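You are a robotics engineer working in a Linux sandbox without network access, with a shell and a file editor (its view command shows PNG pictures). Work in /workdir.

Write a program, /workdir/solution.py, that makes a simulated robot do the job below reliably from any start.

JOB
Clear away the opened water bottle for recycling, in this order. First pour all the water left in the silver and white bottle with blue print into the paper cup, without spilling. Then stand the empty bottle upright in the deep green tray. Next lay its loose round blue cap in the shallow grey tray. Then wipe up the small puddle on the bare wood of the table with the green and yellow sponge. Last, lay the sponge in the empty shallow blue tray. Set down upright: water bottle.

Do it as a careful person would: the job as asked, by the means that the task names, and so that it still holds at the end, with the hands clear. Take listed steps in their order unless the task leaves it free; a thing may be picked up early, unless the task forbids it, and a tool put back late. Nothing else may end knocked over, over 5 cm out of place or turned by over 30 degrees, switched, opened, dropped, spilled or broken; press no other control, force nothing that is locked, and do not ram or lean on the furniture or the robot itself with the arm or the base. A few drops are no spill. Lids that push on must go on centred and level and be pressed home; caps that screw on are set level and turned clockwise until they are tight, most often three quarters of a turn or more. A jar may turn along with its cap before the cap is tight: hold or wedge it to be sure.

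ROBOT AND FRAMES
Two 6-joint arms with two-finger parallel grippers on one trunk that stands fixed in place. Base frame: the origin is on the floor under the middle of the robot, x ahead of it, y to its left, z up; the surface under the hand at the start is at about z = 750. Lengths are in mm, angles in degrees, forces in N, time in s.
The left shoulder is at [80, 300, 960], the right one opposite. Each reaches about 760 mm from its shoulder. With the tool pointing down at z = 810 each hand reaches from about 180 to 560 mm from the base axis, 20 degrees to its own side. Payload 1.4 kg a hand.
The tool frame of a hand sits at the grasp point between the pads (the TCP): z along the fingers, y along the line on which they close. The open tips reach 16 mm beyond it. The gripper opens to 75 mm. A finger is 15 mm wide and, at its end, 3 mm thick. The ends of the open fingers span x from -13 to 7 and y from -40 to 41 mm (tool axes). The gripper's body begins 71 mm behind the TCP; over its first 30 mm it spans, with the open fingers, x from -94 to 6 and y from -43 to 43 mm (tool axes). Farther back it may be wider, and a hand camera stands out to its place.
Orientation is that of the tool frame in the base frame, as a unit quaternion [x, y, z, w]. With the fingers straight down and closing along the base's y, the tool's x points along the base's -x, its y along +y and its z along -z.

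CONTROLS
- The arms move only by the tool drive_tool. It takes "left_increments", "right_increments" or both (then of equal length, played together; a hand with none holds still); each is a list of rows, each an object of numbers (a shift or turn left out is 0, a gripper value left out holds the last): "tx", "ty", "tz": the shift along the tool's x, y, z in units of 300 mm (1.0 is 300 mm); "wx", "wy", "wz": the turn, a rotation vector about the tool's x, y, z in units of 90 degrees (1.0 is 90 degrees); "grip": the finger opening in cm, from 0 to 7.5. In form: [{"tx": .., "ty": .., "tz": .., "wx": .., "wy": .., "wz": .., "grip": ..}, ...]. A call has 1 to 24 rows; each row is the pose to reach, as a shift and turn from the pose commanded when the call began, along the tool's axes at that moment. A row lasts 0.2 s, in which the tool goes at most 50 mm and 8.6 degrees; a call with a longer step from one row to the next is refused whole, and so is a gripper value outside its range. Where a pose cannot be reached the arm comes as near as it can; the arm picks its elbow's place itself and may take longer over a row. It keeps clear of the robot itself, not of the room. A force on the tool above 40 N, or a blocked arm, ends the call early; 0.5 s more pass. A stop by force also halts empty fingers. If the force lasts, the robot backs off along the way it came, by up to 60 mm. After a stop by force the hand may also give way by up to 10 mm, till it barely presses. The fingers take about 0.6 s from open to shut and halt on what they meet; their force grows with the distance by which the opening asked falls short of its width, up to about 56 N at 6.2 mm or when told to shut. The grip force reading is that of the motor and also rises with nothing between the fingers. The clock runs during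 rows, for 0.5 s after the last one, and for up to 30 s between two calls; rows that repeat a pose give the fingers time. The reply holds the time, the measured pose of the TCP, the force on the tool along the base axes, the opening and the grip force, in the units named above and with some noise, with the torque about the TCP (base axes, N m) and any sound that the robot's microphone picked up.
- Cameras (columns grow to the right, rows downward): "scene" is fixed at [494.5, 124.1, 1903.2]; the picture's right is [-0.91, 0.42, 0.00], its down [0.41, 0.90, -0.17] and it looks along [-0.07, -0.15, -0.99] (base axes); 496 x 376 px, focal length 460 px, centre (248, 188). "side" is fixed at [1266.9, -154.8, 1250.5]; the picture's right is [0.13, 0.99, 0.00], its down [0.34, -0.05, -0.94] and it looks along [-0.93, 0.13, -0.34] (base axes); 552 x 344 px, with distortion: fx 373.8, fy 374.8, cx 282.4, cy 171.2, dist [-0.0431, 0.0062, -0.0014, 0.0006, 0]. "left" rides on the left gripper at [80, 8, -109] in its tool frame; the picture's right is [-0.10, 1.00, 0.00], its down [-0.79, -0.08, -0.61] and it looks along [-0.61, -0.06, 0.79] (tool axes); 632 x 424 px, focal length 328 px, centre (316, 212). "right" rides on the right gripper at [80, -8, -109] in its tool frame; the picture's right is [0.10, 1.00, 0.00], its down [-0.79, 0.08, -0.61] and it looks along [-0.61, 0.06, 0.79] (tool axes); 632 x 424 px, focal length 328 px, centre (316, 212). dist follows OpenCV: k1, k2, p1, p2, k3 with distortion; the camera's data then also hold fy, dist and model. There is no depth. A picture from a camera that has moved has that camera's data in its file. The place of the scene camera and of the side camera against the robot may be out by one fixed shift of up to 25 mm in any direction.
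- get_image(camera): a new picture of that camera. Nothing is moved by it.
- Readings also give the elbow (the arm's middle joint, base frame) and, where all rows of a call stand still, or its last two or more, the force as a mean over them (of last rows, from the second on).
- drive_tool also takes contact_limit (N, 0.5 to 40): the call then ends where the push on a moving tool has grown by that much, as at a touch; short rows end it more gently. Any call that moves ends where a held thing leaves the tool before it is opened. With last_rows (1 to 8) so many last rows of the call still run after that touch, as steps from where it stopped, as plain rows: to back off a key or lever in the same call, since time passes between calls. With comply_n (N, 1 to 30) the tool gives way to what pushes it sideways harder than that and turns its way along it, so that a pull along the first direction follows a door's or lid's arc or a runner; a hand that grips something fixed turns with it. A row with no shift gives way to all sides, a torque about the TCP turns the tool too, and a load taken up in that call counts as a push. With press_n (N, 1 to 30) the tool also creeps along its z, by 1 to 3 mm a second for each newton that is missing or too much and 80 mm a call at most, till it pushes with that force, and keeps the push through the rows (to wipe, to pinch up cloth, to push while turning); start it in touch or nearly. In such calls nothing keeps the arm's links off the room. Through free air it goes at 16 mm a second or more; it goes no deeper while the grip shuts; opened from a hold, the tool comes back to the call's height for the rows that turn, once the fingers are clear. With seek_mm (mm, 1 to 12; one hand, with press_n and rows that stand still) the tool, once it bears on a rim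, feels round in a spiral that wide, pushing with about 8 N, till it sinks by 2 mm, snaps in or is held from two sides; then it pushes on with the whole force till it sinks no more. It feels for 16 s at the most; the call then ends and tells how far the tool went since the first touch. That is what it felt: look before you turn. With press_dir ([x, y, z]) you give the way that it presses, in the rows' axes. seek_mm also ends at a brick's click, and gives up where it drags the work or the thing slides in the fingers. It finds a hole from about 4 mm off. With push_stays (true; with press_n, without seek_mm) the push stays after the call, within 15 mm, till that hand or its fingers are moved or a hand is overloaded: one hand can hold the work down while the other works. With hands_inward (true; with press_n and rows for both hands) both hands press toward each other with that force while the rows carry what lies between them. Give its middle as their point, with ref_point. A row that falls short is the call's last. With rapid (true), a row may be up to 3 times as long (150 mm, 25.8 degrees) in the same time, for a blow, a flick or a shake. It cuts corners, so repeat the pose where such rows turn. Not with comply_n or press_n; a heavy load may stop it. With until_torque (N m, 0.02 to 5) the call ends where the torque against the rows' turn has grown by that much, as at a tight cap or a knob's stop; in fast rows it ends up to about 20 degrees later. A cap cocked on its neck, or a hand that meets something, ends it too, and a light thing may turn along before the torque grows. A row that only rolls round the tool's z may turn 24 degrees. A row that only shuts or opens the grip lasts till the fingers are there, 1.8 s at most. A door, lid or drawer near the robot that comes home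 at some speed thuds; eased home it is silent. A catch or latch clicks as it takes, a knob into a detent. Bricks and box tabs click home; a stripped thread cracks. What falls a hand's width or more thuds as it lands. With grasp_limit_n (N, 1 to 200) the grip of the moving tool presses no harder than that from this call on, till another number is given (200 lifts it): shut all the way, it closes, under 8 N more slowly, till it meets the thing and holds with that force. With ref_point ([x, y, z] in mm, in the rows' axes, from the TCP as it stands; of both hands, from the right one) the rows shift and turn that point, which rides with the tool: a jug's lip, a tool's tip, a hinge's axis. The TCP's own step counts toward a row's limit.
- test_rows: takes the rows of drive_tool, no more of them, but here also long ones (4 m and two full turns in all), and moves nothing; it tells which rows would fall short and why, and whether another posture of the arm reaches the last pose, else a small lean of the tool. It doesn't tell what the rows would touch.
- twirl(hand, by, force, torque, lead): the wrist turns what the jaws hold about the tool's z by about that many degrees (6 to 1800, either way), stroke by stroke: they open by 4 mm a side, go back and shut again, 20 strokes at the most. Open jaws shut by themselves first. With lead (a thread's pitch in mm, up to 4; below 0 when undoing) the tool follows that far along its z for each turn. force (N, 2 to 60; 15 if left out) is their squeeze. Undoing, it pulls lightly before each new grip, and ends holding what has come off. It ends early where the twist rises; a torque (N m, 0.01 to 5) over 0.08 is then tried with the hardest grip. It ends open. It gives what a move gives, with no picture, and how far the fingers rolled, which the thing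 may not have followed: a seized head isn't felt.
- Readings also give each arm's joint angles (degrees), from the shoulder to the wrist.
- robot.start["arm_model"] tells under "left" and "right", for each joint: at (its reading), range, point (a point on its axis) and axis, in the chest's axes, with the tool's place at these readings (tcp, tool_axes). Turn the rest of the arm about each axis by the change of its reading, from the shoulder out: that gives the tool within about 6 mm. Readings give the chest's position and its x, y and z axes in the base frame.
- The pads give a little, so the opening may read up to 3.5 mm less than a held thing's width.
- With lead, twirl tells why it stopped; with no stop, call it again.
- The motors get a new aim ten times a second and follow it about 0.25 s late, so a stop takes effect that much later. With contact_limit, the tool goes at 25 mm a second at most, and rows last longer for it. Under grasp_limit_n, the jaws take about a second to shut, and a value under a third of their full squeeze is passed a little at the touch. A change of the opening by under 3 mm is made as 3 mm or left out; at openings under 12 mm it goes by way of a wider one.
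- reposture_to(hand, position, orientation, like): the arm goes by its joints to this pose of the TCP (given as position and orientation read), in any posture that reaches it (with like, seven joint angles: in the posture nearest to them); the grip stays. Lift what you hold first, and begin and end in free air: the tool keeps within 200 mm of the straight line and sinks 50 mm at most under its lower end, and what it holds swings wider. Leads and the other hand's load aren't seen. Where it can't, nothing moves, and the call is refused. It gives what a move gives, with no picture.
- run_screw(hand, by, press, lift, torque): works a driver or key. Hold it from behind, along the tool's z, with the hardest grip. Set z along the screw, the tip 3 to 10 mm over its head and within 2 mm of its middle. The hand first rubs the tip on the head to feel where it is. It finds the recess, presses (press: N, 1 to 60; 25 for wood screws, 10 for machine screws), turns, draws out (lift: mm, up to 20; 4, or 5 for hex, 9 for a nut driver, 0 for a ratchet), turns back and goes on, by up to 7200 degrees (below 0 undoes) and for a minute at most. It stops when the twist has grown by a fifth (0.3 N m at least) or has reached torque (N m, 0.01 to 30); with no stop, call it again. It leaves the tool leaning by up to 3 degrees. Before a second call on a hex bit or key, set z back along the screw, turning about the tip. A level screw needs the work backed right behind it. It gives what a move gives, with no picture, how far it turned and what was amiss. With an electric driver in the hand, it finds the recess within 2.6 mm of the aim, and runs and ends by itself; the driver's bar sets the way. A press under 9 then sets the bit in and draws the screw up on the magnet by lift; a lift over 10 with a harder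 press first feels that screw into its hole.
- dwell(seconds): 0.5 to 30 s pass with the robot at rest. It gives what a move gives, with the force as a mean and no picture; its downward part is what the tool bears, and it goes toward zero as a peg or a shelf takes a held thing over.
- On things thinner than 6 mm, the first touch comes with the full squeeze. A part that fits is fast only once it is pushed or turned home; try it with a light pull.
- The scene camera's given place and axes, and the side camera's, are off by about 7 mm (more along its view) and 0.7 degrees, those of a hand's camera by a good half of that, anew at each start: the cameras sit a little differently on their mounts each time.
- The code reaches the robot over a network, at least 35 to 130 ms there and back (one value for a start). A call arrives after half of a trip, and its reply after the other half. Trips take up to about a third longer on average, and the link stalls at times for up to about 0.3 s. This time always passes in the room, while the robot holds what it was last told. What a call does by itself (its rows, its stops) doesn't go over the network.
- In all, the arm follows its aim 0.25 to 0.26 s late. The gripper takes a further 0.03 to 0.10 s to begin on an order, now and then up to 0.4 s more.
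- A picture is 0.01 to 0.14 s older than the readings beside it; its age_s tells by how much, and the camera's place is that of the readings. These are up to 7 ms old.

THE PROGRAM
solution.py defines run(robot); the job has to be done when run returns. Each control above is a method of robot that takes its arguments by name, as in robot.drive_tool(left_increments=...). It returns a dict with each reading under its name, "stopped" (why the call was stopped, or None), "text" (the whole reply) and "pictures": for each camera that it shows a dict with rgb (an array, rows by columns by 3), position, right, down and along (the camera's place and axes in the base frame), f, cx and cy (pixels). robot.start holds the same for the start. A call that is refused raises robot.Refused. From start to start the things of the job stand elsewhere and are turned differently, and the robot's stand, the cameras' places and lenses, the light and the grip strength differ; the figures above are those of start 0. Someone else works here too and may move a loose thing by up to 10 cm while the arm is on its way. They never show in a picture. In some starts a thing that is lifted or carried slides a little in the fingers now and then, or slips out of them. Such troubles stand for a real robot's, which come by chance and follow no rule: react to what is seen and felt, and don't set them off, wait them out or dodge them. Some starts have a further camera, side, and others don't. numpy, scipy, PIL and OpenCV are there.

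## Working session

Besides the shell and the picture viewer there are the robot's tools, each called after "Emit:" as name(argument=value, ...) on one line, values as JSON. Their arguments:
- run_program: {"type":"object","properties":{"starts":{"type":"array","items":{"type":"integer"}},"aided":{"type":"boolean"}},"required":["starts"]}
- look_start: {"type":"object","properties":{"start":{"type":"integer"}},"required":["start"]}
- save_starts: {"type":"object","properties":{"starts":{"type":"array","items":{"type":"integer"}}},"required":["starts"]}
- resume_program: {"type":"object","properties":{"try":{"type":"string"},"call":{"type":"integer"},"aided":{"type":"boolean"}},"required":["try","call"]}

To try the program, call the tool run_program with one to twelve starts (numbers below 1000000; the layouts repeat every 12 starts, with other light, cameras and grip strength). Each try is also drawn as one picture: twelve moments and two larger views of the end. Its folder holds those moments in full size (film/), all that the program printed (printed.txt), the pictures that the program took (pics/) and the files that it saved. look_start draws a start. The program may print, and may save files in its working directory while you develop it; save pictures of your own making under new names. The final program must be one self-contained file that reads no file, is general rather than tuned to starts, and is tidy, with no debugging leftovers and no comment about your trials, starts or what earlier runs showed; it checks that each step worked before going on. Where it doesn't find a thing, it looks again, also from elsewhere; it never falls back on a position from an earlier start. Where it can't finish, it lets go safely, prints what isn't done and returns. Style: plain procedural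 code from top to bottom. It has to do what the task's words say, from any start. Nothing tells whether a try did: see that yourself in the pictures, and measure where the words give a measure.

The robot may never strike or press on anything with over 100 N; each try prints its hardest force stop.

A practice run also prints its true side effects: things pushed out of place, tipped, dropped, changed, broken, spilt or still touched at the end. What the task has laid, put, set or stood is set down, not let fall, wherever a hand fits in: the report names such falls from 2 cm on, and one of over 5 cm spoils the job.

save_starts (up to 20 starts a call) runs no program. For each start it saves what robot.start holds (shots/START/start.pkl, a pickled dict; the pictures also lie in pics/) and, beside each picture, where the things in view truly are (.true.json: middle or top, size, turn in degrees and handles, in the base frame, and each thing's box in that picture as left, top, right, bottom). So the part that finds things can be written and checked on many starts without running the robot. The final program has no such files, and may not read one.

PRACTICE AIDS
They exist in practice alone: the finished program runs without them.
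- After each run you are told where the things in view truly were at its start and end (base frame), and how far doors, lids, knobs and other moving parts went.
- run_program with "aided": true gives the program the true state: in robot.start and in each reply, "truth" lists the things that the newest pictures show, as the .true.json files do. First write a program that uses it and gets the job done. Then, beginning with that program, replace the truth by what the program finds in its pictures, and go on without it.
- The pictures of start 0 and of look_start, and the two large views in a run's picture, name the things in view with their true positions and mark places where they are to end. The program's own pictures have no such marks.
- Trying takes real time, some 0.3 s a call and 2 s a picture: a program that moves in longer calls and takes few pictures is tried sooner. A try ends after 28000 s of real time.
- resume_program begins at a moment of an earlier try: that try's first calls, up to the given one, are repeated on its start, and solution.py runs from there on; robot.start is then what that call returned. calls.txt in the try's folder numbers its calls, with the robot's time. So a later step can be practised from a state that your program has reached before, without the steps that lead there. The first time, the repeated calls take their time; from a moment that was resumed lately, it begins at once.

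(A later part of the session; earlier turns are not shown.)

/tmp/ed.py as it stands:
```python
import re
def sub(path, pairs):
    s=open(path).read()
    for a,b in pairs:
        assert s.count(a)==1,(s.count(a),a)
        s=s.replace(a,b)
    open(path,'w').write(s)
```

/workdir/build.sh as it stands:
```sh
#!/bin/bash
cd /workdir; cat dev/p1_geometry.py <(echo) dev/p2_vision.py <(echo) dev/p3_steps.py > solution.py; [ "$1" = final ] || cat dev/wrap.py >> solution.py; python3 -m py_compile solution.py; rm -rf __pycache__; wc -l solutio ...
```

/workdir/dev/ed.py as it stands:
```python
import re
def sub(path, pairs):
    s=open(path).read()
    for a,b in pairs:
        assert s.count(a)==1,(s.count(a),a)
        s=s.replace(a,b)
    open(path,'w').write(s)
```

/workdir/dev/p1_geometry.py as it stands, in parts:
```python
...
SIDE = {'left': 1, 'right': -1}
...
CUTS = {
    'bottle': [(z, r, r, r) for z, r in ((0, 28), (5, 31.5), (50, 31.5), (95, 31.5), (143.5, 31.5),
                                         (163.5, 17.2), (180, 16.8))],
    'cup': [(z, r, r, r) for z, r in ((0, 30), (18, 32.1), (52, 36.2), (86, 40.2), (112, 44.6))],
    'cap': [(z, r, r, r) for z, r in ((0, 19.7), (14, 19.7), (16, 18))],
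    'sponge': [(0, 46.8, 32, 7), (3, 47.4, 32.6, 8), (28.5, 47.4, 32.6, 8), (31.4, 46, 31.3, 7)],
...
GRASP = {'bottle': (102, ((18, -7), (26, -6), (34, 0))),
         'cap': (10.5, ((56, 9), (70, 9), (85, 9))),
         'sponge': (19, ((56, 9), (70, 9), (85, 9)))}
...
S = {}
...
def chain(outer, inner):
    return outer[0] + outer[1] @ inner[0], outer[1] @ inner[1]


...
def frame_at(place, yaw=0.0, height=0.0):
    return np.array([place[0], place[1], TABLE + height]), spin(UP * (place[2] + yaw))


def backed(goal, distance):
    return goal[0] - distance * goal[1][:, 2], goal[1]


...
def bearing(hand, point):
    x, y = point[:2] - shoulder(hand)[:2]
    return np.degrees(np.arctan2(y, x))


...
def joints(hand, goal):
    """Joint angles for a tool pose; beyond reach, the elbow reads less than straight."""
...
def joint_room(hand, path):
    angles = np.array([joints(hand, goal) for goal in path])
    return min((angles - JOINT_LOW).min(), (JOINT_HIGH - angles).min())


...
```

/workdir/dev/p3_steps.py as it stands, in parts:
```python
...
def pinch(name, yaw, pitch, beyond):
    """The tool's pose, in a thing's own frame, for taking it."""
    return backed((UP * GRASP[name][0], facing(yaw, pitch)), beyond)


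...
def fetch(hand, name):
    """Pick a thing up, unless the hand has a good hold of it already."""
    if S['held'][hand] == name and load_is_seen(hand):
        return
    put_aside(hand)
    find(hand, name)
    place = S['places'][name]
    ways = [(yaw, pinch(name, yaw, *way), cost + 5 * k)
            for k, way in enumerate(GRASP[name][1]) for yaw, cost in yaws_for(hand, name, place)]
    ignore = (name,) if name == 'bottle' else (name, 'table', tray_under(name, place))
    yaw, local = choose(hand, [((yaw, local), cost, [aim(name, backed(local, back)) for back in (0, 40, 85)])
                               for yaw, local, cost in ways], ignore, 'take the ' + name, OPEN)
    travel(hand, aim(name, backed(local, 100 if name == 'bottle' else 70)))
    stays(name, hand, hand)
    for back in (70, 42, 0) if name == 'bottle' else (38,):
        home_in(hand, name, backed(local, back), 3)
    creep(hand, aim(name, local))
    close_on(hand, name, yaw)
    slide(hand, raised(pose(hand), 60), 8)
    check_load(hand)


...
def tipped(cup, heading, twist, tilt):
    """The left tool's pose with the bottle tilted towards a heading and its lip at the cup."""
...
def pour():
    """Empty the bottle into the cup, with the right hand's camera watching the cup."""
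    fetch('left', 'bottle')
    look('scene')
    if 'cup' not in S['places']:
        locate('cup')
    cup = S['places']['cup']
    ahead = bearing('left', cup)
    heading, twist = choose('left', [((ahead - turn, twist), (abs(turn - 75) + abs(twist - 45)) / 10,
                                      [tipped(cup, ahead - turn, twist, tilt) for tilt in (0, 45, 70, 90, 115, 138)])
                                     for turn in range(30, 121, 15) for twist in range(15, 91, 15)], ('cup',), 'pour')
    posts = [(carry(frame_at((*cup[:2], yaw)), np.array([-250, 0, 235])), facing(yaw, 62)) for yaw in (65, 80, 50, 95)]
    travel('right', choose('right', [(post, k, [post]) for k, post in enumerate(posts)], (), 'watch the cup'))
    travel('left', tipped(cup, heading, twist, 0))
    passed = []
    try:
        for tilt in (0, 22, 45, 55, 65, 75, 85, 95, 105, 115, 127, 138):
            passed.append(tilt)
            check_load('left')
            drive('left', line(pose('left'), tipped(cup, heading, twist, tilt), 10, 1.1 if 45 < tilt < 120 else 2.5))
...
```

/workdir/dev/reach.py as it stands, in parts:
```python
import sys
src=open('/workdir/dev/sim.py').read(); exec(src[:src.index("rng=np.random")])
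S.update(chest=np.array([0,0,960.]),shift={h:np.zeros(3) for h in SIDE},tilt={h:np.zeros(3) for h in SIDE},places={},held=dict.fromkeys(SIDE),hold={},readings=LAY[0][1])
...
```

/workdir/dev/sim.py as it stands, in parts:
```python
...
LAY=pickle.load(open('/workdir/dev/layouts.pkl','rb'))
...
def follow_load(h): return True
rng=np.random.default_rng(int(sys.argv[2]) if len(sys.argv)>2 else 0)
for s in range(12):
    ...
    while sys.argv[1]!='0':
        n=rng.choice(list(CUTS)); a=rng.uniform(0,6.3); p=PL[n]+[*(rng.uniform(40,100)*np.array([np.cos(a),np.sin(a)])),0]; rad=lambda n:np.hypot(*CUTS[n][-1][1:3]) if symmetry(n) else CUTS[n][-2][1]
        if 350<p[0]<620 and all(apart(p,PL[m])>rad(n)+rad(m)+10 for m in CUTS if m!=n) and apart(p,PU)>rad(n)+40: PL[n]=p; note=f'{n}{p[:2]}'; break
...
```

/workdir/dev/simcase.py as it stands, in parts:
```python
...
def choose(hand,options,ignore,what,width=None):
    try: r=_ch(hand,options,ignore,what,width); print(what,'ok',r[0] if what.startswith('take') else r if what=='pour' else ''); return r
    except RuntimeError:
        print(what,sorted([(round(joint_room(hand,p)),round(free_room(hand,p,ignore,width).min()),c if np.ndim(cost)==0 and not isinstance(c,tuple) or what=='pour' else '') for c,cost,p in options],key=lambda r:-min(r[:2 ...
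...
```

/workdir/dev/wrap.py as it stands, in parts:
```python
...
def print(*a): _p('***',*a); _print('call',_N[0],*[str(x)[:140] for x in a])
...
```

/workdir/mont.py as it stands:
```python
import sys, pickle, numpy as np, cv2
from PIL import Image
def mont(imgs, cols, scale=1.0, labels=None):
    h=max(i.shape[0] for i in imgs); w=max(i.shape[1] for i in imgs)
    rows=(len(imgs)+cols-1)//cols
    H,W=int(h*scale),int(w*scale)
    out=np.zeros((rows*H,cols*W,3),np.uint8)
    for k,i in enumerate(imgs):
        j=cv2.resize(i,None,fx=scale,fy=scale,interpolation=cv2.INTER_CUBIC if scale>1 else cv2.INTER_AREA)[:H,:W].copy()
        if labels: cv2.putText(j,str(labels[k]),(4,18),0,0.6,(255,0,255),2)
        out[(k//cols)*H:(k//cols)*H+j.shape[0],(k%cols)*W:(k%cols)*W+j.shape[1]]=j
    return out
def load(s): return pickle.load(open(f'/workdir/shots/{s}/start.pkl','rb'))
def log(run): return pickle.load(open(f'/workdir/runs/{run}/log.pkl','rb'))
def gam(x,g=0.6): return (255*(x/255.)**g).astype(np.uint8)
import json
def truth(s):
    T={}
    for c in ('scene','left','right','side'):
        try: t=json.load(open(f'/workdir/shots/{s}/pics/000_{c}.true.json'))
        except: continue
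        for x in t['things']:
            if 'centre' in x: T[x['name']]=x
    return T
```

```bash
cd /workdir && cat > dev/reach2.py <<'EOF'
import sys
src=open('/workdir/dev/sim.py').read(); exec(src[:src.index("rng=np.random")])
S.update(chest=np.array([0,0,960.]),shift={h:np.zeros(3) for h in SIDE},tilt={h:np.zeros(3) for h in SIDE},places={},held=dict.fromkeys(SIDE),hold={},readings=LAY[0][1])
S['held']['left']='bottle'
free_room=lambda *a:[99]
for way in GRASP['bottle'][1]:
    S['hold']['left']=pinch('bottle',0,*way); out=[]
    for c in [(x,y) for x in (400,480,560,620,680) for y in (-100,0,100)]:
        cup=np.array([*c,0.]); S['places']={'cup':cup}; ahead=bearing('left',cup)
        out.append(max((round(joint_room('left',[tipped(cup,ahead-t,w,tilt) for tilt in (0,45,70,90,115,138)])),t,w) for t in range(40,121,5) for w in range(10,91,5)))
    print(way,out)
cup=np.array([560,0,0.]); ahead=bearing('left',cup)
for way in GRASP['bottle'][1][:2]:
  S['hold']['left']=pinch('bottle',0,*way)
  for t,w in((75,30),(75,45)):
    print(way,t,w); print(np.array([joints('left',tipped(cup,ahead-t,w,tilt)) for tilt in (0,45,70,90,115,138)]).round().astype(int).T.tolist())
S['held']['left']=None
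for way in GRASP['bottle'][1]:
    print(way,[[max(round(joint_room('left',[chain(frame_at((x,y,bearing('left',np.array([x,y])))),backed(pinch('bottle',yaw,*way),b)) for b in (0,85)])) for yaw in range(-70,71,10)) for x in (320,360,400,450,600,680)] for y in (0,150,300)])
EOF
./py dev/reach2.py
```

```text
(18, -7) [(18, 80, 30), (18, 75, 25), (18, 70, 30), (18, 80, 30), (18, 80, 30), (17, 85, 30), (3, 55, 60), (17, 75, 35), (18, 80, 30), (-14, 80, 50), (9, 60, 55), (14, 75, 40), (-21, 95, 90), (-14, 80, 50), (1, 75, 45)]
(26, -6) [(11, 85, 25), (13, 90, 25), (12, 80, 25), (10, 80, 30), (11, 85, 25), (12, 90, 25), (-12, 80, 40), (10, 80, 30), (12, 85, 25), (-20, 105, 90), (-9, 80, 40), (5, 80, 35), (-25, 90, 90), (-20, 100, 90), (-15, 75, 45)]
(34, 0) [(3, 85, 25), (3, 90, 20), (4, 90, 25), (2, 80, 30), (3, 85, 25), (3, 85, 25), (-16, 110, 90), (-3, 80, 30), (4, 85, 25), (-24, 100, 90), (-16, 110, 90), (-11, 120, 90), (-32, 85, 85), (-24, 100, 90), (-19, 105, 90)]
(18, -7) 75 30
[[7, 19, 27, 32, 39, 43], [46, 45, 49, 54, 66, 84], [79, 65, 60, 53, 36, 8], [7, 38, 43, 49, 61, 79], [28, 70, 96, 116, 140, 161], [-38, -65, -70, -74, -78, -79]]
(18, -7) 75 45
[[10, 21, 29, 33, 39, 43], [39, 36, 40, 44, 50, 55], [95, 86, 82, 79, 74, 74], [-16, 13, 16, 18, 16, -1], [42, 79, 102, 120, 141, 159], [-21, -55, -66, -76, -90, -115]]
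(26, -6) 75 30
[[9, 22, 29, 34, 40, 43], [47, 48, 54, 60, 80, 90], [70, 58, 52, 43, 12, 1], [24, 45, 50, 56, 75, 89], [34, 79, 104, 124, 148, 169], [-46, -63, -68, -71, -73, -71]]
(26, -6) 75 45
[[11, 24, 31, 35, 40, 43], [39, 39, 44, 49, 55, 60], [88, 79, 75, 72, 69, 74], [1, 22, 24, 24, 18, -20], [46, 87, 111, 128, 150, 166], [-28, -54, -64, -73, -89, -128]]
(18, -7) [[24, 26, 28, 36, 49, 42], [12, 19, 22, 25, 44, 52], [6, 12, 19, 23, 44, 50]]
(26, -6) [[32, 33, 35, 43, 63, 32], [23, 24, 30, 33, 53, 56], [10, 23, 24, 31, 48, 62]]
(34, 0) [[39, 41, 43, 52, 56, 18], [29, 33, 36, 40, 62, 48], [20, 29, 33, 39, 57, 55]]
```

```bash
cd /workdir && cat > dev/e21.py <<'EOF'
from ed import sub
sub('dev/p3_steps.py',[
("""    ahead = bearing('left', cup)
    heading, twist = choose('left', [((ahead - turn, twist), (abs(turn - 75) + abs(twist - 45)) / 10,
                                      [tipped(cup, ahead - turn, twist, tilt) for tilt in (0, 45, 70, 90, 115, 138)])
                                     for turn in range(30, 121, 15) for twist in range(15, 91, 15)], ('cup',), 'pour')
""","""    ways = [((bearing('left', cup) - turn, twist), (abs(turn - 75) + abs(twist - 40)) / 10)
            for turn in range(50, 101, 5) for twist in range(20, 66, 5)]
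    paths = [(way, cost, [tipped(cup, *way, tilt) for tilt in (0, 45, 90, 115, 138)]) for way, cost in ways]
    heading, twist = choose('left', paths, ('cup',), 'pour')
"""),
("cost + 5 * k)","cost + 10 * k)"),
])
sub('dev/sim.py',[("else CUTS[n][-2][1]","else max(c[1] for c in CUTS[n])")])
EOF
./py dev/e21.py && ./build.sh && ./py dev/sim.py 0 | grep -v "All done" | sed "s/, 'lay_sponge': -11//"
```

```text
1374 solution.py
0  rows 748 room 1 {'pour': 16, 'tilt': 5, 'wipe': 25} cover 1.0 4
1  rows 782 room 4 {'pour': 16, 'tilt': 4, 'lay_cap': 24} cover 1.0 3
2  rows 782 room 4 {'pour': 16, 'tilt': 8, 'wipeT': 16, 'wipe': 10} cover 1.0 3
3  rows 799 room 4 {'pour': 13, 'tilt': 2, 'lay_cap': 20, 'wipe': 19} cover 1.0 4
4  rows 774 room 2 {'pour': 16, 'tilt': 6, 'wipe': 25} cover 1.0 3
5  rows 777 room 3 {'pour': 16, 'tilt': 4, 'wipeT': 22, 'wipe': 18} cover 1.0 3
6  rows 787 room 4 {'pour': 16, 'tilt': 4} cover 1.0 3
7  rows 752 room 4 {'pour': 16, 'tilt': 6, 'lay_cap': 22, 'wipe': 20} cover 1.0 3
8  rows 777 room 2 {'pour': 16, 'tilt': 5, 'wipe': 12} cover 1.0 3
9  rows 751 room 4 {'pour': 16, 'tilt': 6, 'wipe': 12} cover 1.0 3
10  rows 756 room 4 {'pour': 16, 'tilt': 5, 'wipe': 20} cover 1.0 3
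11  rows 747 room 4 {'pour': 16, 'tilt': 5} cover 1.0 3
```

Emit:
run_program(starts=[100,101,102,103,104,105,106,107,108,109,110,111], aided=true)

```text
start 100: the program did not end by itself; ended at 73 s after 60 calls; force stops 0; side effects: water can is still touched; sponge was laid on the spill, not wiped over it; water can does not stay where it was left; picture: runs/009_start100/film.png
truly, at the start (base frame, mm): water can middle [513.0, 222.0, 840.0], turned -108.0 degrees; paper cup middle [526.0, 63.0, 806.0], turned 114.0 degrees; green dice tray top [453.0, 364.0, 752.0], turned 87.0 degrees; water can cap middle [410.0, 0.0, 758.0], turned -90.0 degrees; grey plate tray top [587.0, -300.0, 752.0], turned 3.0 degrees; sponge middle [407.0, -127.0, 766.0]; blue card tray top [443.0, -319.0, 752.0], turned -73.0 degrees; blue card tray middle [443.0, -319.0, 755.0], turned -163.0 degrees; green dice tray middle [453.0, 364.0, 764.0], turned -3.0 degrees; grey plate tray middle [587.0, -300.0, 756.0], turned -87.0 degrees; white charging plug middle [711.0, -335.0, 754.0], turned 90.0 degrees; chip card reader middle [700.0, -416.0, 771.0], turned -180.0 degrees; spray bottle trigger middle [410.0, -638.0, 975.0], turned to -0.0 degrees (shut 0.0, open 20.0); rubber stamp middle [660.0, -530.0, 790.0], turned -90.0 degrees; laminated guide board middle [707.0, 430.0, 752.0], turned 180.0 degrees; spray bottle middle [410.0, -675.0, 885.0], turned -90.0 degrees
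truly, at the end (base frame, mm): water can middle [557.0, 172.0, 886.0], turned -173.0 degrees; paper cup middle [526.0, 63.0, 806.0], turned 114.0 degrees; green dice tray top [453.0, 364.0, 752.0], turned 87.0 degrees; water can cap middle [410.0, 0.0, 758.0], turned -90.0 degrees; grey plate tray top [587.0, -300.0, 752.0], turned 3.0 degrees; sponge middle [407.0, -127.0, 766.0]; blue card tray top [443.0, -319.0, 752.0], turned -73.0 degrees; green dice tray middle [453.0, 364.0, 764.0], turned -3.0 degrees; blue card tray middle [443.0, -319.0, 755.0], turned -163.0 degrees; clear usb dongle middle [758.0, 23.0, 755.0], turned 69.0 degrees; oblong blank backup plate middle [783.0, 52.0, 753.0], turned 143.0 degrees; black touchscreen wallet middle [716.0, -37.0, 756.0], turned -169.0 degrees; cased miner middle [840.0, 188.0, 772.0], turned -165.0 degrees; grey plate tray middle [587.0, -300.0, 756.0], turned -87.0 degrees; cased miner fan middle [861.0, 195.0, 784.0], turned to 0.0 degrees (shut 0.0, open 360.0); handwritten note card middle [795.0, -29.0, 751.0], turned -176.0 degrees
truly, parts that move: spray bottle trigger turns from 0 (shut) to 20 (open) degrees: -0 at the start, -0 to -0 on the way, -0 at the end; cased miner fan turns from 0 (shut) to 360 (open) degrees: 0 at the start, 0 to 0 on the way, 0 at the end; touchscreen wallet side button slides from 0 (shut) to 0 (open) mm: -0 at the start, -0 to -0 on the way, -0 at the end

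start 101: the program ran to its end; ended at 170 s after 155 calls; force stops 0; side effects: water can is still touched; sponge was laid on the spill, not wiped over it; picture: runs/009_start101/film.png
truly, at the start (base frame, mm): water can middle [421.0, 177.0, 840.0], turned -29.0 degrees; paper cup middle [553.0, -1.0, 806.0], turned 1.0 degrees; green dice tray top [438.0, 396.0, 752.0], turned 45.0 degrees; water can cap middle [410.0, -50.0, 758.0], turned -90.0 degrees; grey plate tray top [600.0, -264.0, 752.0], turned 96.0 degrees; sponge middle [454.0, -245.0, 766.0]; blue card tray top [557.0, -401.0, 752.0], turned 88.0 degrees; green dice tray middle [438.0, 396.0, 764.0], turned -45.0 degrees; blue card tray middle [557.0, -401.0, 755.0], turned -2.0 degrees; grey plate tray middle [600.0, -264.0, 756.0], turned 6.0 degrees; laminated guide board middle [707.0, 380.0, 752.0], turned 180.0 degrees; white charging plug middle [711.0, -385.0, 754.0], turned 90.0 degrees; round power plug middle [710.0, -185.0, 755.0], turned 90.0 degrees; chip card reader middle [700.0, -466.0, 771.0], turned -180.0 degrees; touchscreen wallet side button middle [681.0, -57.0, 757.0], slid to -0.0 (shut 0.0, open 0.0); spray bottle trigger middle [410.0, -688.0, 975.0], turned to -0.0 degrees (shut 0.0, open 20.0)
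truly, at the end (base frame, mm): water can middle [433.0, 142.0, 838.0], turned 7.0 degrees; paper cup middle [553.0, -1.0, 806.0], turned 1.0 degrees; green dice tray top [438.0, 396.0, 752.0], turned 45.0 degrees; water can cap middle [410.0, -50.0, 758.0], turned -90.0 degrees; grey plate tray top [600.0, -264.0, 752.0], turned 96.0 degrees; sponge middle [454.0, -245.0, 766.0]; blue card tray top [557.0, -401.0, 752.0], turned 88.0 degrees; green dice tray middle [438.0, 396.0, 764.0], turned -45.0 degrees; spray bottle trigger middle [410.0, -688.0, 975.0], turned to -0.0 degrees (shut 0.0, open 20.0); black touchscreen wallet middle [716.0, -87.0, 756.0], turned -169.0 degrees; clear usb dongle middle [758.0, -27.0, 755.0], turned 69.0 degrees; oblong blank backup plate middle [783.0, 2.0, 753.0], turned 143.0 degrees; laminated guide board middle [707.0, 380.0, 752.0], turned 180.0 degrees; spray bottle middle [410.0, -725.0, 885.0], turned -90.0 degrees; cased miner middle [840.0, 138.0, 772.0], turned -165.0 degrees; cased miner fan middle [861.0, 145.0, 784.0], turned to 0.0 degrees (shut 0.0, open 360.0)
truly, parts that move: touchscreen wallet side button slides from 0 (shut) to 0 (open) mm: -0 at the start, -0 to -0 on the way, -0 at the end; spray bottle trigger turns from 0 (shut) to 20 (open) degrees: -0 at the start, -0 to -0 on the way, -0 at the end; cased miner fan turns from 0 (shut) to 360 (open) degrees: 0 at the start, 0 to 0 on the way, 0 at the end
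call 47 pour: the bottle has shifted too far in the fingers
call 57 pour: the left arm was stopped: stopped in row 2 (left hand): the arm was blocked; the commanded pose is now the measured one
call 70 pour: the left arm was stopped: stopped in row 2 (left hand): the arm was blocked; the commanded pose is now the measured one
call 83 pour: the left arm was stopped: stopped in row 2 (left hand): the arm was blocked; the commanded pose is now the measured one
call 95 pour: the left arm was stopped: stopped in row 2 (left hand): the arm was blocked; the commanded pose is now the measured one
call 101 clear_hands: the left arm was stopped: stopped in row 2 (left hand): the arm was blocked; the commanded pose is now the measured one
call 108 clear_hands: the left arm was stopped: stopped in row 2 (left hand): the arm was blocked; the commanded pose is now the measured one
call 122 clear_hands: the left arm was stopped: stopped in row 1 (left hand): the arm was blocked; the commanded pose is now the measured one
call 138 clear_hands: the left arm was stopped: stopped in row 2 (left hand): the arm was blocked; the commanded pose is now the measured one
call 154 clear_hands: the left arm was stopped: stopped in row 2 (left hand): the arm was blocked; the commanded pose is now the measured one
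call 154 Not done: pour, stand_bottle, lay_cap, wipe, lay_sponge, confirm

start 102: the program ran to its end; ended at 381 s after 328 calls; force stops 0; side effects: none; picture: runs/009_start102/film.png
truly, at the start (base frame, mm): water can middle [449.0, 90.0, 840.0], turned 64.0 degrees; paper cup middle [599.0, 23.0, 806.0], turned -50.0 degrees; green dice tray top [456.0, 302.0, 752.0], turned -177.0 degrees; water can cap middle [410.0, -100.0, 758.0], turned -90.0 degrees; grey plate tray top [594.0, -363.0, 752.0], turned 100.0 degrees; sponge middle [445.0, -260.0, 766.0]; blue card tray top [446.0, -433.0, 752.0], turned -144.0 degrees; green dice tray middle [456.0, 302.0, 764.0], turned 93.0 degrees; blue card tray middle [446.0, -433.0, 755.0], turned 127.0 degrees; grey plate tray middle [594.0, -363.0, 756.0], turned 10.0 degrees; laminated guide board middle [707.0, 330.0, 752.0], turned 180.0 degrees; round power plug middle [710.0, -235.0, 755.0], turned 90.0 degrees; white charging plug middle [711.0, -435.0, 754.0], turned 90.0 degrees; black touchscreen wallet middle [716.0, -137.0, 756.0], turned -169.0 degrees; chip card reader middle [700.0, -516.0, 771.0], turned -180.0 degrees; steel punching block middle [730.0, 520.0, 761.0], turned 180.0 degrees
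truly, at the end (base frame, mm): water can middle [469.0, 293.0, 842.0], turned 81.0 degrees; paper cup middle [596.0, 22.0, 806.0], turned -44.0 degrees; green dice tray top [456.0, 302.0, 752.0], turned -177.0 degrees; water can cap middle [593.0, -363.0, 760.0], turned -126.0 degrees; grey plate tray top [594.0, -363.0, 752.0], turned 100.0 degrees; sponge middle [446.0, -430.0, 768.0]; blue card tray top [446.0, -433.0, 752.0], turned -144.0 degrees; spray bottle trigger middle [410.0, -738.0, 975.0], turned to -0.0 degrees (shut 0.0, open 20.0); blue card tray middle [446.0, -433.0, 755.0], turned 126.0 degrees; spray bottle middle [410.0, -775.0, 885.0], turned -90.0 degrees; green dice tray middle [456.0, 302.0, 764.0], turned 93.0 degrees
truly, parts that move: spray bottle trigger turns from 0 (shut) to 20 (open) degrees: -0 at the start, -0 to -0 on the way, -0 at the end; cased miner fan turns from 0 (shut) to 360 (open) degrees: 0 at the start, 0 to 0 on the way, 0 at the end
call 327 All done.

start 103: the program ran to its end; ended at 382 s after 326 calls; force stops 0; side effects: none; picture: runs/009_start103/film.png
truly, at the start (base frame, mm): water can middle [420.0, 127.0, 840.0], turned 170.0 degrees; paper cup middle [450.0, 21.0, 806.0], turned 162.0 degrees; green dice tray top [411.0, 397.0, 752.0], turned 131.0 degrees; water can cap middle [360.0, -50.0, 758.0], turned -90.0 degrees; grey plate tray top [540.0, -250.0, 752.0], turned 0.0 degrees; sponge middle [340.0, -156.0, 766.0]; blue card tray top [495.0, -380.0, 752.0], turned -178.0 degrees; green dice tray middle [411.0, 397.0, 764.0], turned 41.0 degrees; blue card tray middle [495.0, -380.0, 755.0], turned 92.0 degrees; grey plate tray middle [540.0, -250.0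, 756.0], turned -90.0 degrees; laminated guide board middle [657.0, 380.0, 752.0], turned 180.0 degrees; white charging plug middle [661.0, -385.0, 754.0], turned 90.0 degrees; round power plug middle [660.0, -185.0, 755.0], turned 90.0 degrees; chip card reader middle [650.0, -466.0, 771.0], turned -180.0 degrees; touchscreen wallet side button middle [631.0, -57.0, 757.0], slid to -0.0 (shut 0.0, open 0.0); black touchscreen wallet middle [666.0, -87.0, 756.0], turned -169.0 degrees
truly, at the end (base frame, mm): water can middle [413.0, 386.0, 842.0], turned -87.0 degrees; paper cup middle [450.0, 20.0, 806.0], turned 163.0 degrees; green dice tray top [411.0, 397.0, 752.0], turned 131.0 degrees; water can cap middle [540.0, -251.0, 760.0], turned -124.0 degrees; grey plate tray top [540.0, -250.0, 752.0], turned 0.0 degrees; sponge middle [498.0, -381.0, 771.0]; blue card tray top [496.0, -380.0, 752.0], turned -178.0 degrees; spray bottle trigger middle [360.0, -688.0, 975.0], turned to -0.0 degrees (shut 0.0, open 20.0); spray bottle middle [360.0, -725.0, 885.0], turned -90.0 degrees; green dice tray middle [411.0, 397.0, 764.0], turned 41.0 degrees; blue card tray middle [496.0, -380.0, 755.0], turned 92.0 degrees
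truly, parts that move: touchscreen wallet side button slides from 0 (shut) to 0 (open) mm: -0 at the start, -0 to -0 on the way, -0 at the end; spray bottle trigger turns from 0 (shut) to 20 (open) degrees: -0 at the start, -0 to -0 on the way, -0 at the end; cased miner fan turns from 0 (shut) to 360 (open) degrees: 0 at the start, 0 to 0 on the way, 0 at the end; wallet ok key slides from 0 (shut) to 1 (open) mm: -0 at the start, -0 to -0 on the way, -0 at the end
call 299 lay_sponge: the sponge is not in the blue tray
call 305 lay_sponge: the sponge has been moved
call 311 lay_sponge: the sponge has been moved
call 317 lay_sponge: the sponge has been moved
call 323 lay_sponge: the sponge has been moved
call 325 Not done: lay_sponge, confirm

start 104: the program ran to its end; ended at 117 s after 102 calls; force stops 3, the hardest at 46 N; side effects: water can tipped; water can is still touched; sponge was laid on the spill, not wiped over it; picture: runs/009_start104/film.png
truly, at the start (base frame, mm): water can middle [482.0, 174.0, 840.0], turned 135.0 degrees; paper cup middle [545.0, 53.0, 806.0], turned 20.0 degrees; green dice tray top [534.0, 339.0, 752.0], turned -91.0 degrees; water can cap middle [410.0, 0.0, 758.0], turned -90.0 degrees; grey plate tray top [546.0, -197.0, 752.0], turned 11.0 degrees; sponge middle [384.0, -151.0, 766.0]; blue card tray top [448.0, -356.0, 752.0], turned -91.0 degrees; blue card tray middle [448.0, -356.0, 755.0], turned 179.0 degrees; green dice tray middle [534.0, 339.0, 764.0], turned 179.0 degrees; grey plate tray middle [546.0, -197.0, 756.0], turned -79.0 degrees; white charging plug middle [711.0, -335.0, 754.0], turned 90.0 degrees; chip card reader middle [700.0, -416.0, 771.0], turned -180.0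 degrees; rubber stamp middle [660.0, -530.0, 790.0], turned -90.0 degrees; laminated guide board middle [707.0, 430.0, 752.0], turned 180.0 degrees; spray bottle middle [410.0, -675.0, 885.0], turned -90.0 degrees; round power plug middle [710.0, -135.0, 755.0], turned 90.0 degrees
truly, at the end (base frame, mm): water can middle [354.0, 201.0, 805.0], turned 126.0 degrees; paper cup middle [545.0, 53.0, 806.0], turned 20.0 degrees; green dice tray top [534.0, 339.0, 752.0], turned -91.0 degrees; water can cap middle [410.0, 0.0, 758.0], turned -90.0 degrees; grey plate tray top [546.0, -197.0, 752.0], turned 11.0 degrees; sponge middle [384.0, -151.0, 766.0]; blue card tray top [448.0, -356.0, 752.0], turned -91.0 degrees; green dice tray middle [534.0, 339.0, 764.0], turned 179.0 degrees; spray bottle middle [410.0, -675.0, 885.0], turned -90.0 degrees; black touchscreen wallet middle [716.0, -37.0, 756.0], turned -169.0 degrees; clear usb dongle middle [758.0, 23.0, 755.0], turned 69.0 degrees; oblong blank backup plate middle [783.0, 52.0, 753.0], turned 143.0 degrees; laminated guide board middle [707.0, 430.0, 752.0], turned 180.0 degrees; grey plate tray middle [546.0, -197.0, 756.0], turned -79.0 degrees; cased miner middle [840.0, 188.0, 772.0], turned -165.0 degrees; blue card tray middle [448.0, -356.0, 755.0], turned 179.0 degrees
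truly, parts that move: cased miner fan turns from 0 (shut) to 360 (open) degrees: 0 at the start, 0 to 0 on the way, 0 at the end
call 46 pour: the left arm was stopped: stopped in row 8 (left hand): the held thing left the tool; the commanded pose is now the measured one
call 53 pour: the left arm was stopped: stopped in row 3 (left hand): the arm was blocked; the commanded pose is now the measured one
call 60 pour: the left arm was stopped: stopped in row 3 (left hand): the arm was blocked; the commanded pose is now the measured one
call 67 pour: the left arm was stopped: stopped in row 3 (left hand): the arm was blocked; the commanded pose is now the measured one
call 74 pour: the left arm was stopped: stopped in row 3 (left hand): the arm was blocked; the commanded pose is now the measured one
call 79 clear_hands: the left arm was stopped: stopped in row 3 (left hand): the arm was blocked; the commanded pose is now the measured one
call 85 clear_hands: the left arm was stopped: stopped in row 4 (left hand): the arm was blocked; the commanded pose is now the measured one
call 91 clear_hands: the left arm was stopped: stopped in row 3 (left hand): the force on the tool passed its limit at 45 N (the readings are from a
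call 97 clear_hands: the left arm was stopped: stopped in row 3 (left hand): the force on the tool passed its limit at 46 N (the readings are from a
call 101 clear_hands: the left arm was stopped: stopped in row 2 (left hand): the force on the tool passed its limit at 44 N (the readings are from a
call 101 Not done: pour, stand_bottle, lay_cap, wipe, lay_sponge, confirm

start 105: the program ran to its end; ended at 394 s after 354 calls; force stops 0; side effects: none; picture: runs/009_start105/film.png
truly, at the start (base frame, mm): water can middle [530.0, 165.0, 840.0], turned 99.0 degrees; paper cup middle [489.0, 0.0, 806.0], turned -21.0 degrees; green dice tray top [465.0, 326.0, 752.0], turned 26.0 degrees; water can cap middle [360.0, -50.0, 758.0], turned -90.0 degrees; grey plate tray top [542.0, -282.0, 752.0], turned -91.0 degrees; sponge middle [382.0, -209.0, 766.0]; blue card tray top [400.0, -425.0, 752.0], turned 105.0 degrees; green dice tray middle [465.0, 326.0, 764.0], turned -64.0 degrees; blue card tray middle [400.0, -425.0, 755.0], turned 15.0 degrees; grey plate tray middle [542.0, -282.0, 756.0], turned 179.0 degrees; laminated guide board middle [657.0, 380.0, 752.0], turned 180.0 degrees; white charging plug middle [661.0, -385.0, 754.0], turned 90.0 degrees; round power plug middle [660.0, -185.0, 755.0], turned 90.0 degrees; chip card reader middle [650.0, -466.0, 771.0], turned -180.0 degrees; touchscreen wallet side button middle [631.0, -57.0, 757.0], slid to -0.0 (shut 0.0, open 0.0); rubber stamp middle [610.0, -580.0, 790.0], turned -90.0 degrees
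truly, at the end (base frame, mm): water can middle [470.0, 317.0, 842.0], turned 122.0 degrees; paper cup middle [489.0, 0.0, 806.0], turned -21.0 degrees; green dice tray top [465.0, 326.0, 752.0], turned 26.0 degrees; water can cap middle [543.0, -283.0, 760.0], turned -128.0 degrees; grey plate tray top [542.0, -282.0, 752.0], turned -91.0 degrees; sponge middle [398.0, -426.0, 768.0]; blue card tray top [399.0, -425.0, 752.0], turned 105.0 degrees; spray bottle trigger middle [360.0, -688.0, 975.0], turned to -0.0 degrees (shut 0.0, open 20.0); spray bottle middle [360.0, -725.0, 885.0], turned -90.0 degrees; blue card tray middle [399.0, -425.0, 755.0], turned 15.0 degrees; green dice tray middle [465.0, 326.0, 764.0], turned -64.0 degrees
truly, parts that move: touchscreen wallet side button slides from 0 (shut) to 0 (open) mm: -0 at the start, -0 to -0 on the way, -0 at the end; spray bottle trigger turns from 0 (shut) to 20 (open) degrees: -0 at the start, -0 to -0 on the way, -0 at the end; cased miner fan turns from 0 (shut) to 360 (open) degrees: 0 at the start, 0 to 0 on the way, 0 at the end; centre punch tip slides from 0 (shut) to 12 (open) mm: -0 at the start, -0 to -0 on the way, -0 at the end; wallet down key slides from 0 (shut) to 1 (open) mm: -0 at the start, -0 to -0 on the way, -0 at the end
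call 49 pour: the bottle slipped out of the fingers
call 353 All done.

start 106: the program ran to its end; ended at 329 s after 292 calls; force stops 0; side effects: none; picture: runs/009_start106/film.png
truly, at the start (base frame, mm): water can middle [555.0, 178.0, 840.0], turned 90.0 degrees; paper cup middle [499.0, 67.0, 806.0], turned -18.0 degrees; green dice tray top [439.0, 357.0, 752.0], turned 99.0 degrees; water can cap middle [410.0, 0.0, 758.0], turned -90.0 degrees; grey plate tray top [590.0, -200.0, 752.0], turned 0.0 degrees; sponge middle [405.0, -127.0, 766.0]; blue card tray top [449.0, -270.0, 752.0], turned 68.0 degrees; blue card tray middle [449.0, -270.0, 755.0], turned -22.0 degrees; green dice tray middle [439.0, 357.0, 764.0], turned 9.0 degrees; grey plate tray middle [590.0, -200.0, 756.0], turned -90.0 degrees; white charging plug middle [711.0, -335.0, 754.0], turned 90.0 degrees; chip card reader middle [700.0, -416.0, 771.0], turned -180.0 degrees; laminated guide board middle [707.0, 430.0, 752.0], turned 180.0 degrees; rubber stamp middle [660.0, -530.0, 790.0], turned -90.0 degrees; round power plug middle [710.0, -135.0, 755.0], turned 90.0 degrees; spray bottle middle [410.0, -675.0, 885.0], turned -90.0 degrees
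truly, at the end (base frame, mm): water can middle [448.0, 356.0, 842.0], turned 151.0 degrees; paper cup middle [499.0, 67.0, 806.0], turned -18.0 degrees; green dice tray top [439.0, 357.0, 752.0], turned 99.0 degrees; water can cap middle [591.0, -200.0, 760.0], turned -120.0 degrees; grey plate tray top [590.0, -200.0, 752.0], turned 0.0 degrees; sponge middle [450.0, -269.0, 768.0]; blue card tray top [449.0, -270.0, 752.0], turned 68.0 degrees; spray bottle trigger middle [410.0, -638.0, 975.0], turned to -0.0 degrees (shut 0.0, open 20.0); spray bottle middle [410.0, -675.0, 885.0], turned -90.0 degrees; green dice tray middle [439.0, 357.0, 764.0], turned 9.0 degrees; blue card tray middle [449.0, -270.0, 755.0], turned -22.0 degrees
truly, parts that move: spray bottle trigger turns from 0 (shut) to 20 (open) degrees: -0 at the start, -0 to -0 on the way, -0 at the end; touchscreen wallet side button slides from 0 (shut) to 0 (open) mm: -0 at the start, -0 to -0 on the way, -0 at the end; cased miner fan turns from 0 (shut) to 360 (open) degrees: 0 at the start, 0 to 0 on the way, 0 at the end; centre punch tip slides from 0 (shut) to 12 (open) mm: -0 at the start, -0 to -0 on the way, -0 at the end
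call 291 All done.

start 107: the program ran to its end; ended at 362 s after 302 calls; force stops 0; side effects: none; picture: runs/009_start107/film.png
truly, at the start (base frame, mm): water can middle [546.0, 230.0, 840.0], turned -78.0 degrees; paper cup middle [511.0, 108.0, 806.0], turned 11.0 degrees; green dice tray top [419.0, 439.0, 752.0], turned -137.0 degrees; water can cap middle [360.0, 0.0, 758.0], turned -90.0 degrees; grey plate tray top [548.0, -220.0, 752.0], turned 2.0 degrees; sponge middle [354.0, -125.0, 766.0]; blue card tray top [385.0, -329.0, 752.0], turned -169.0 degrees; blue card tray middle [385.0, -329.0, 755.0], turned 102.0 degrees; green dice tray middle [419.0, 439.0, 764.0], turned 133.0 degrees; grey plate tray middle [548.0, -220.0, 756.0], turned -88.0 degrees; white charging plug middle [661.0, -335.0, 754.0], turned 90.0 degrees; chip card reader middle [650.0, -416.0, 771.0], turned -180.0 degrees; laminated guide board middle [657.0, 430.0, 752.0], turned 180.0 degrees; rubber stamp middle [610.0, -530.0, 790.0], turned -90.0 degrees; round power plug middle [660.0, -135.0, 755.0], turned 90.0 degrees; spray bottle trigger middle [360.0, -638.0, 975.0], turned to -0.0 degrees (shut 0.0, open 20.0)
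truly, at the end (base frame, mm): water can middle [417.0, 419.0, 842.0], turned -43.0 degrees; paper cup middle [511.0, 108.0, 806.0], turned 11.0 degrees; green dice tray top [419.0, 439.0, 752.0], turned -137.0 degrees; water can cap middle [549.0, -221.0, 760.0], turned -135.0 degrees; grey plate tray top [548.0, -220.0, 752.0], turned 2.0 degrees; sponge middle [384.0, -327.0, 768.0]; blue card tray top [385.0, -329.0, 752.0], turned -169.0 degrees; spray bottle trigger middle [360.0, -638.0, 975.0], turned to -0.0 degrees (shut 0.0, open 20.0); spray bottle middle [360.0, -675.0, 885.0], turned -90.0 degrees; green dice tray middle [419.0, 439.0, 764.0], turned 133.0 degrees; blue card tray middle [385.0, -329.0, 755.0], turned 101.0 degrees
truly, parts that move: spray bottle trigger turns from 0 (shut) to 20 (open) degrees: -0 at the start, -0 to -0 on the way, -0 at the end; cased miner fan turns from 0 (shut) to 360 (open) degrees: 0 at the start, 0 to 0 on the way, 0 at the end; touchscreen wallet side button slides from 0 (shut) to 0 (open) mm: -0 at the start, -0 to -0 on the way, -0 at the end; centre punch tip slides from 0 (shut) to 12 (open) mm: -0 at the start, -0 to -0 on the way, -0 at the end
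call 301 All done.

start 108: the program ran to its end; ended at 373 s after 307 calls; force stops 0; side effects: none; picture: runs/009_start108/film.png
truly, at the start (base frame, mm): water can middle [579.0, 146.0, 840.0], turned -147.0 degrees; paper cup middle [475.0, 46.0, 806.0], turned -175.0 degrees; green dice tray top [531.0, 292.0, 752.0], turned -11.0 degrees; water can cap middle [410.0, -100.0, 758.0], turned -90.0 degrees; grey plate tray top [599.0, -306.0, 752.0], turned -94.0 degrees; sponge middle [390.0, -242.0, 766.0]; blue card tray top [421.0, -358.0, 752.0], turned 177.0 degrees; blue card tray middle [421.0, -358.0, 755.0], turned 87.0 degrees; green dice tray middle [531.0, 292.0, 764.0], turned -101.0 degrees; grey plate tray middle [599.0, -306.0, 756.0], turned 176.0 degrees; round power plug middle [710.0, -235.0, 755.0], turned 90.0 degrees; laminated guide board middle [707.0, 330.0, 752.0], turned 180.0 degrees; touchscreen wallet side button middle [681.0, -107.0, 757.0], slid to -0.0 (shut 0.0, open 0.0); white charging plug middle [711.0, -435.0, 754.0], turned 90.0 degrees; black touchscreen wallet middle [716.0, -137.0, 756.0], turned -169.0 degrees; chip card reader middle [700.0, -516.0, 771.0], turned -180.0 degrees
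truly, at the end (base frame, mm): water can middle [533.0, 288.0, 842.0], turned -131.0 degrees; paper cup middle [475.0, 46.0, 806.0], turned -175.0 degrees; green dice tray top [531.0, 292.0, 752.0], turned -11.0 degrees; water can cap middle [601.0, -305.0, 760.0], turned -121.0 degrees; grey plate tray top [599.0, -306.0, 752.0], turned -94.0 degrees; sponge middle [423.0, -359.0, 768.0]; blue card tray top [422.0, -361.0, 752.0], turned 177.0 degrees; spray bottle trigger middle [410.0, -738.0, 975.0], turned to -0.0 degrees (shut 0.0, open 20.0); blue card tray middle [422.0, -361.0, 755.0], turned 87.0 degrees; spray bottle middle [410.0, -775.0, 885.0], turned -90.0 degrees
truly, parts that move: touchscreen wallet side button slides from 0 (shut) to 0 (open) mm: -0 at the start, -0 to -0 on the way, -0 at the end; spray bottle trigger turns from 0 (shut) to 20 (open) degrees: -0 at the start, -0 to -0 on the way, -0 at the end; cased miner fan turns from 0 (shut) to 360 (open) degrees: 0 at the start, 0 to 0 on the way, 0 at the end
call 306 All done.

start 109: the program did not end by itself; ended at 69 s after 56 calls; force stops 0; side effects: water can is still touched; sponge was laid on the spill, not wiped over it; picture: runs/009_start109/film.png
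truly, at the start (base frame, mm): water can middle [443.0, 144.0, 840.0], turned 125.0 degrees; paper cup middle [579.0, 118.0, 806.0], turned -88.0 degrees; green dice tray top [485.0, 362.0, 752.0], turned -92.0 degrees; water can cap middle [410.0, 0.0, 758.0], turned -90.0 degrees; grey plate tray top [596.0, -233.0, 752.0], turned 97.0 degrees; sponge middle [393.0, -96.0, 766.0]; blue card tray top [464.0, -269.0, 752.0], turned -126.0 degrees; blue card tray middle [464.0, -269.0, 755.0], turned 144.0 degrees; green dice tray middle [485.0, 362.0, 764.0], turned 178.0 degrees; grey plate tray middle [596.0, -233.0, 756.0], turned 7.0 degrees; white charging plug middle [711.0, -335.0, 754.0], turned 90.0 degrees; chip card reader middle [700.0, -416.0, 771.0], turned -180.0 degrees; spray bottle trigger middle [410.0, -638.0, 975.0], turned to -0.0 degrees (shut 0.0, open 20.0); laminated guide board middle [707.0, 430.0, 752.0], turned 180.0 degrees; rubber stamp middle [660.0, -530.0, 790.0], turned -90.0 degrees; round power plug middle [710.0, -135.0, 755.0], turned 90.0 degrees
truly, at the end (base frame, mm): water can middle [588.0, 230.0, 884.0], turned 109.0 degrees; paper cup middle [579.0, 118.0, 806.0], turned -88.0 degrees; green dice tray top [485.0, 362.0, 752.0], turned -92.0 degrees; water can cap middle [410.0, 0.0, 758.0], turned -90.0 degrees; grey plate tray top [596.0, -233.0, 752.0], turned 97.0 degrees; sponge middle [393.0, -96.0, 766.0]; blue card tray top [464.0, -269.0, 752.0], turned -126.0 degrees; green dice tray middle [485.0, 362.0, 764.0], turned 178.0 degrees; laminated guide board middle [707.0, 430.0, 752.0], turned 180.0 degrees; blue card tray middle [464.0, -269.0, 755.0], turned 144.0 degrees; cased miner middle [840.0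, 188.0, 772.0], turned -165.0 degrees; oblong blank backup plate middle [783.0, 52.0, 753.0], turned 143.0 degrees; grey plate tray middle [596.0, -233.0, 756.0], turned 7.0 degrees; cased miner fan middle [861.0, 195.0, 784.0], turned to 0.0 degrees (shut 0.0, open 360.0); clear usb dongle middle [758.0, 23.0, 755.0], turned 69.0 degrees; orange opening pick middle [727.0, -4.0, 751.0], turned 176.0 degrees
truly, parts that move: spray bottle trigger turns from 0 (shut) to 20 (open) degrees: -0 at the start, -0 to -0 on the way, -0 at the end; cased miner fan turns from 0 (shut) to 360 (open) degrees: 0 at the start, 0 to 0 on the way, 0 at the end

start 110: the program ran to its end; ended at 377 s after 306 calls; force stops 0; side effects: none; picture: runs/009_start110/film.png
truly, at the start (base frame, mm): water can middle [547.0, 147.0, 840.0], turned 50.0 degrees; paper cup middle [507.0, -10.0, 806.0], turned 90.0 degrees; green dice tray top [447.0, 283.0, 752.0], turned 178.0 degrees; water can cap middle [360.0, -50.0, 758.0], turned -90.0 degrees; grey plate tray top [540.0, -250.0, 752.0], turned 0.0 degrees; sponge middle [374.0, -151.0, 766.0]; blue card tray top [379.0, -327.0, 752.0], turned -88.0 degrees; blue card tray middle [379.0, -327.0, 755.0], turned -178.0 degrees; green dice tray middle [447.0, 283.0, 764.0], turned 88.0 degrees; grey plate tray middle [540.0, -250.0, 756.0], turned -90.0 degrees; laminated guide board middle [657.0, 380.0, 752.0], turned 180.0 degrees; white charging plug middle [661.0, -385.0, 754.0], turned 90.0 degrees; round power plug middle [660.0, -185.0, 755.0], turned 90.0 degrees; chip card reader middle [650.0, -466.0, 771.0], turned -180.0 degrees; touchscreen wallet side button middle [631.0, -57.0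, 757.0], slid to -0.0 (shut 0.0, open 0.0); rubber stamp middle [610.0, -580.0, 790.0], turned -90.0 degrees
truly, at the end (base frame, mm): water can middle [457.0, 282.0, 842.0], turned 74.0 degrees; paper cup middle [507.0, -10.0, 806.0], turned 91.0 degrees; water can cap middle [544.0, -248.0, 760.0], turned -94.0 degrees; grey plate tray top [540.0, -250.0, 752.0], turned 0.0 degrees; sponge middle [379.0, -332.0, 768.0]; blue card tray top [379.0, -330.0, 752.0], turned -88.0 degrees; spray bottle trigger middle [360.0, -688.0, 975.0], turned to -0.0 degrees (shut 0.0, open 20.0); blue card tray middle [379.0, -330.0, 755.0], turned -178.0 degrees; spray bottle middle [360.0, -725.0, 885.0], turned -90.0 degrees; green dice tray middle [447.0, 283.0, 764.0], turned 88.0 degrees
truly, parts that move: touchscreen wallet side button slides from 0 (shut) to 0 (open) mm: -0 at the start, -0 to -0 on the way, -0 at the end; spray bottle trigger turns from 0 (shut) to 20 (open) degrees: -0 at the start, -0 to -0 on the way, -0 at the end; cased miner fan turns from 0 (shut) to 360 (open) degrees: 0 at the start, 0 to 0 on the way, 0 at the end
call 305 All done.

start 111: the program ran to its end; ended at 350 s after 300 calls; force stops 0; side effects: none; picture: runs/009_start111/film.png
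truly, at the start (base frame, mm): water can middle [442.0, 3.0, 840.0], turned -13.0 degrees; paper cup middle [594.0, -19.0, 806.0], turned 27.0 degrees; green dice tray top [459.0, 250.0, 752.0], turned -83.0 degrees; water can cap middle [410.0, -100.0, 758.0], turned -90.0 degrees; grey plate tray top [590.0, -300.0, 752.0], turned 0.0 degrees; sponge middle [430.0, -201.0, 766.0]; blue card tray top [416.0, -355.0, 752.0], turned 10.0 degrees; blue card tray middle [416.0, -355.0, 755.0], turned -80.0 degrees; green dice tray middle [459.0, 250.0, 764.0], turned -173.0 degrees; grey plate tray middle [590.0, -300.0, 756.0], turned -90.0 degrees; laminated guide board middle [707.0, 330.0, 752.0], turned 180.0 degrees; round power plug middle [710.0, -235.0, 755.0], turned 90.0 degrees; white charging plug middle [711.0, -435.0, 754.0], turned 90.0 degrees; black touchscreen wallet middle [716.0, -137.0, 756.0], turned -169.0 degrees; chip card reader middle [700.0, -516.0, 771.0], turned -180.0 degrees; steel punching block middle [730.0, 520.0, 761.0], turned 180.0 degrees
truly, at the end (base frame, mm): water can middle [465.0, 245.0, 842.0], turned 29.0 degrees; paper cup middle [594.0, -19.0, 806.0], turned 27.0 degrees; green dice tray top [459.0, 250.0, 752.0], turned -83.0 degrees; water can cap middle [591.0, -299.0, 760.0], turned -159.0 degrees; grey plate tray top [590.0, -300.0, 752.0], turned 0.0 degrees; sponge middle [419.0, -355.0, 768.0]; blue card tray top [418.0, -359.0, 752.0], turned 10.0 degrees; spray bottle trigger middle [410.0, -738.0, 975.0], turned to -0.0 degrees (shut 0.0, open 20.0); blue card tray middle [418.0, -359.0, 755.0], turned -80.0 degrees; spray bottle middle [410.0, -775.0, 885.0], turned -90.0 degrees; green dice tray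 middle [459.0, 250.0, 764.0], turned -173.0 degrees
truly, parts that move: spray bottle trigger turns from 0 (shut) to 20 (open) degrees: -0 at the start, -0 to -0 on the way, -0 at the end; cased miner fan turns from 0 (shut) to 360 (open) degrees: 0 at the start, 0 to 0 on the way, 0 at the end; centre punch tip slides from 0 (shut) to 12 (open) mm: -0 at the start, -0 to -0 on the way, -0 at the end; touchscreen wallet side button slides from 0 (shut) to 0 (open) mm: -0 at the start, -0 to -0 on the way, -0 at the end
call 299 All done.
```

```bash
cd /workdir; ls runs/009_start100 runs/009_start109; cat runs/009_start100/printed.txt | tail; tail -3 runs/009_start100/calls.txt | cut -c1-200;  tail -3 runs/009_start109/calls.txt | cut -c1-200; free -m; dmesg 2>/dev/null | tail -5; cat /sys/fs/cgroup/memory.events /sys/fs/cgroup/memory.max /sys/fs/cgroup/memory.peak 2>/dev/null; ls -la runs/009_start102/log.pkl
```

```text
runs/009_start100:
calls.txt
film
film.png
pics
printed.txt
solution.py

runs/009_start109:
calls.txt
film
film.png
pics
printed.txt
solution.py
58 72.9 s get_image
59 73.0 s get_image
60 73.3 s get_image
54 67.7 s get_image
55 67.8 s get_image
56 68.5 s get_image
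               total        used        free      shared  buff/cache   available
Mem:            3984         365        3045          13         801        3619
Swap:              0           0           0
-rw-r--r-- 1 agent agent 42708985 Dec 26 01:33 runs/009_start102/log.pkl
```

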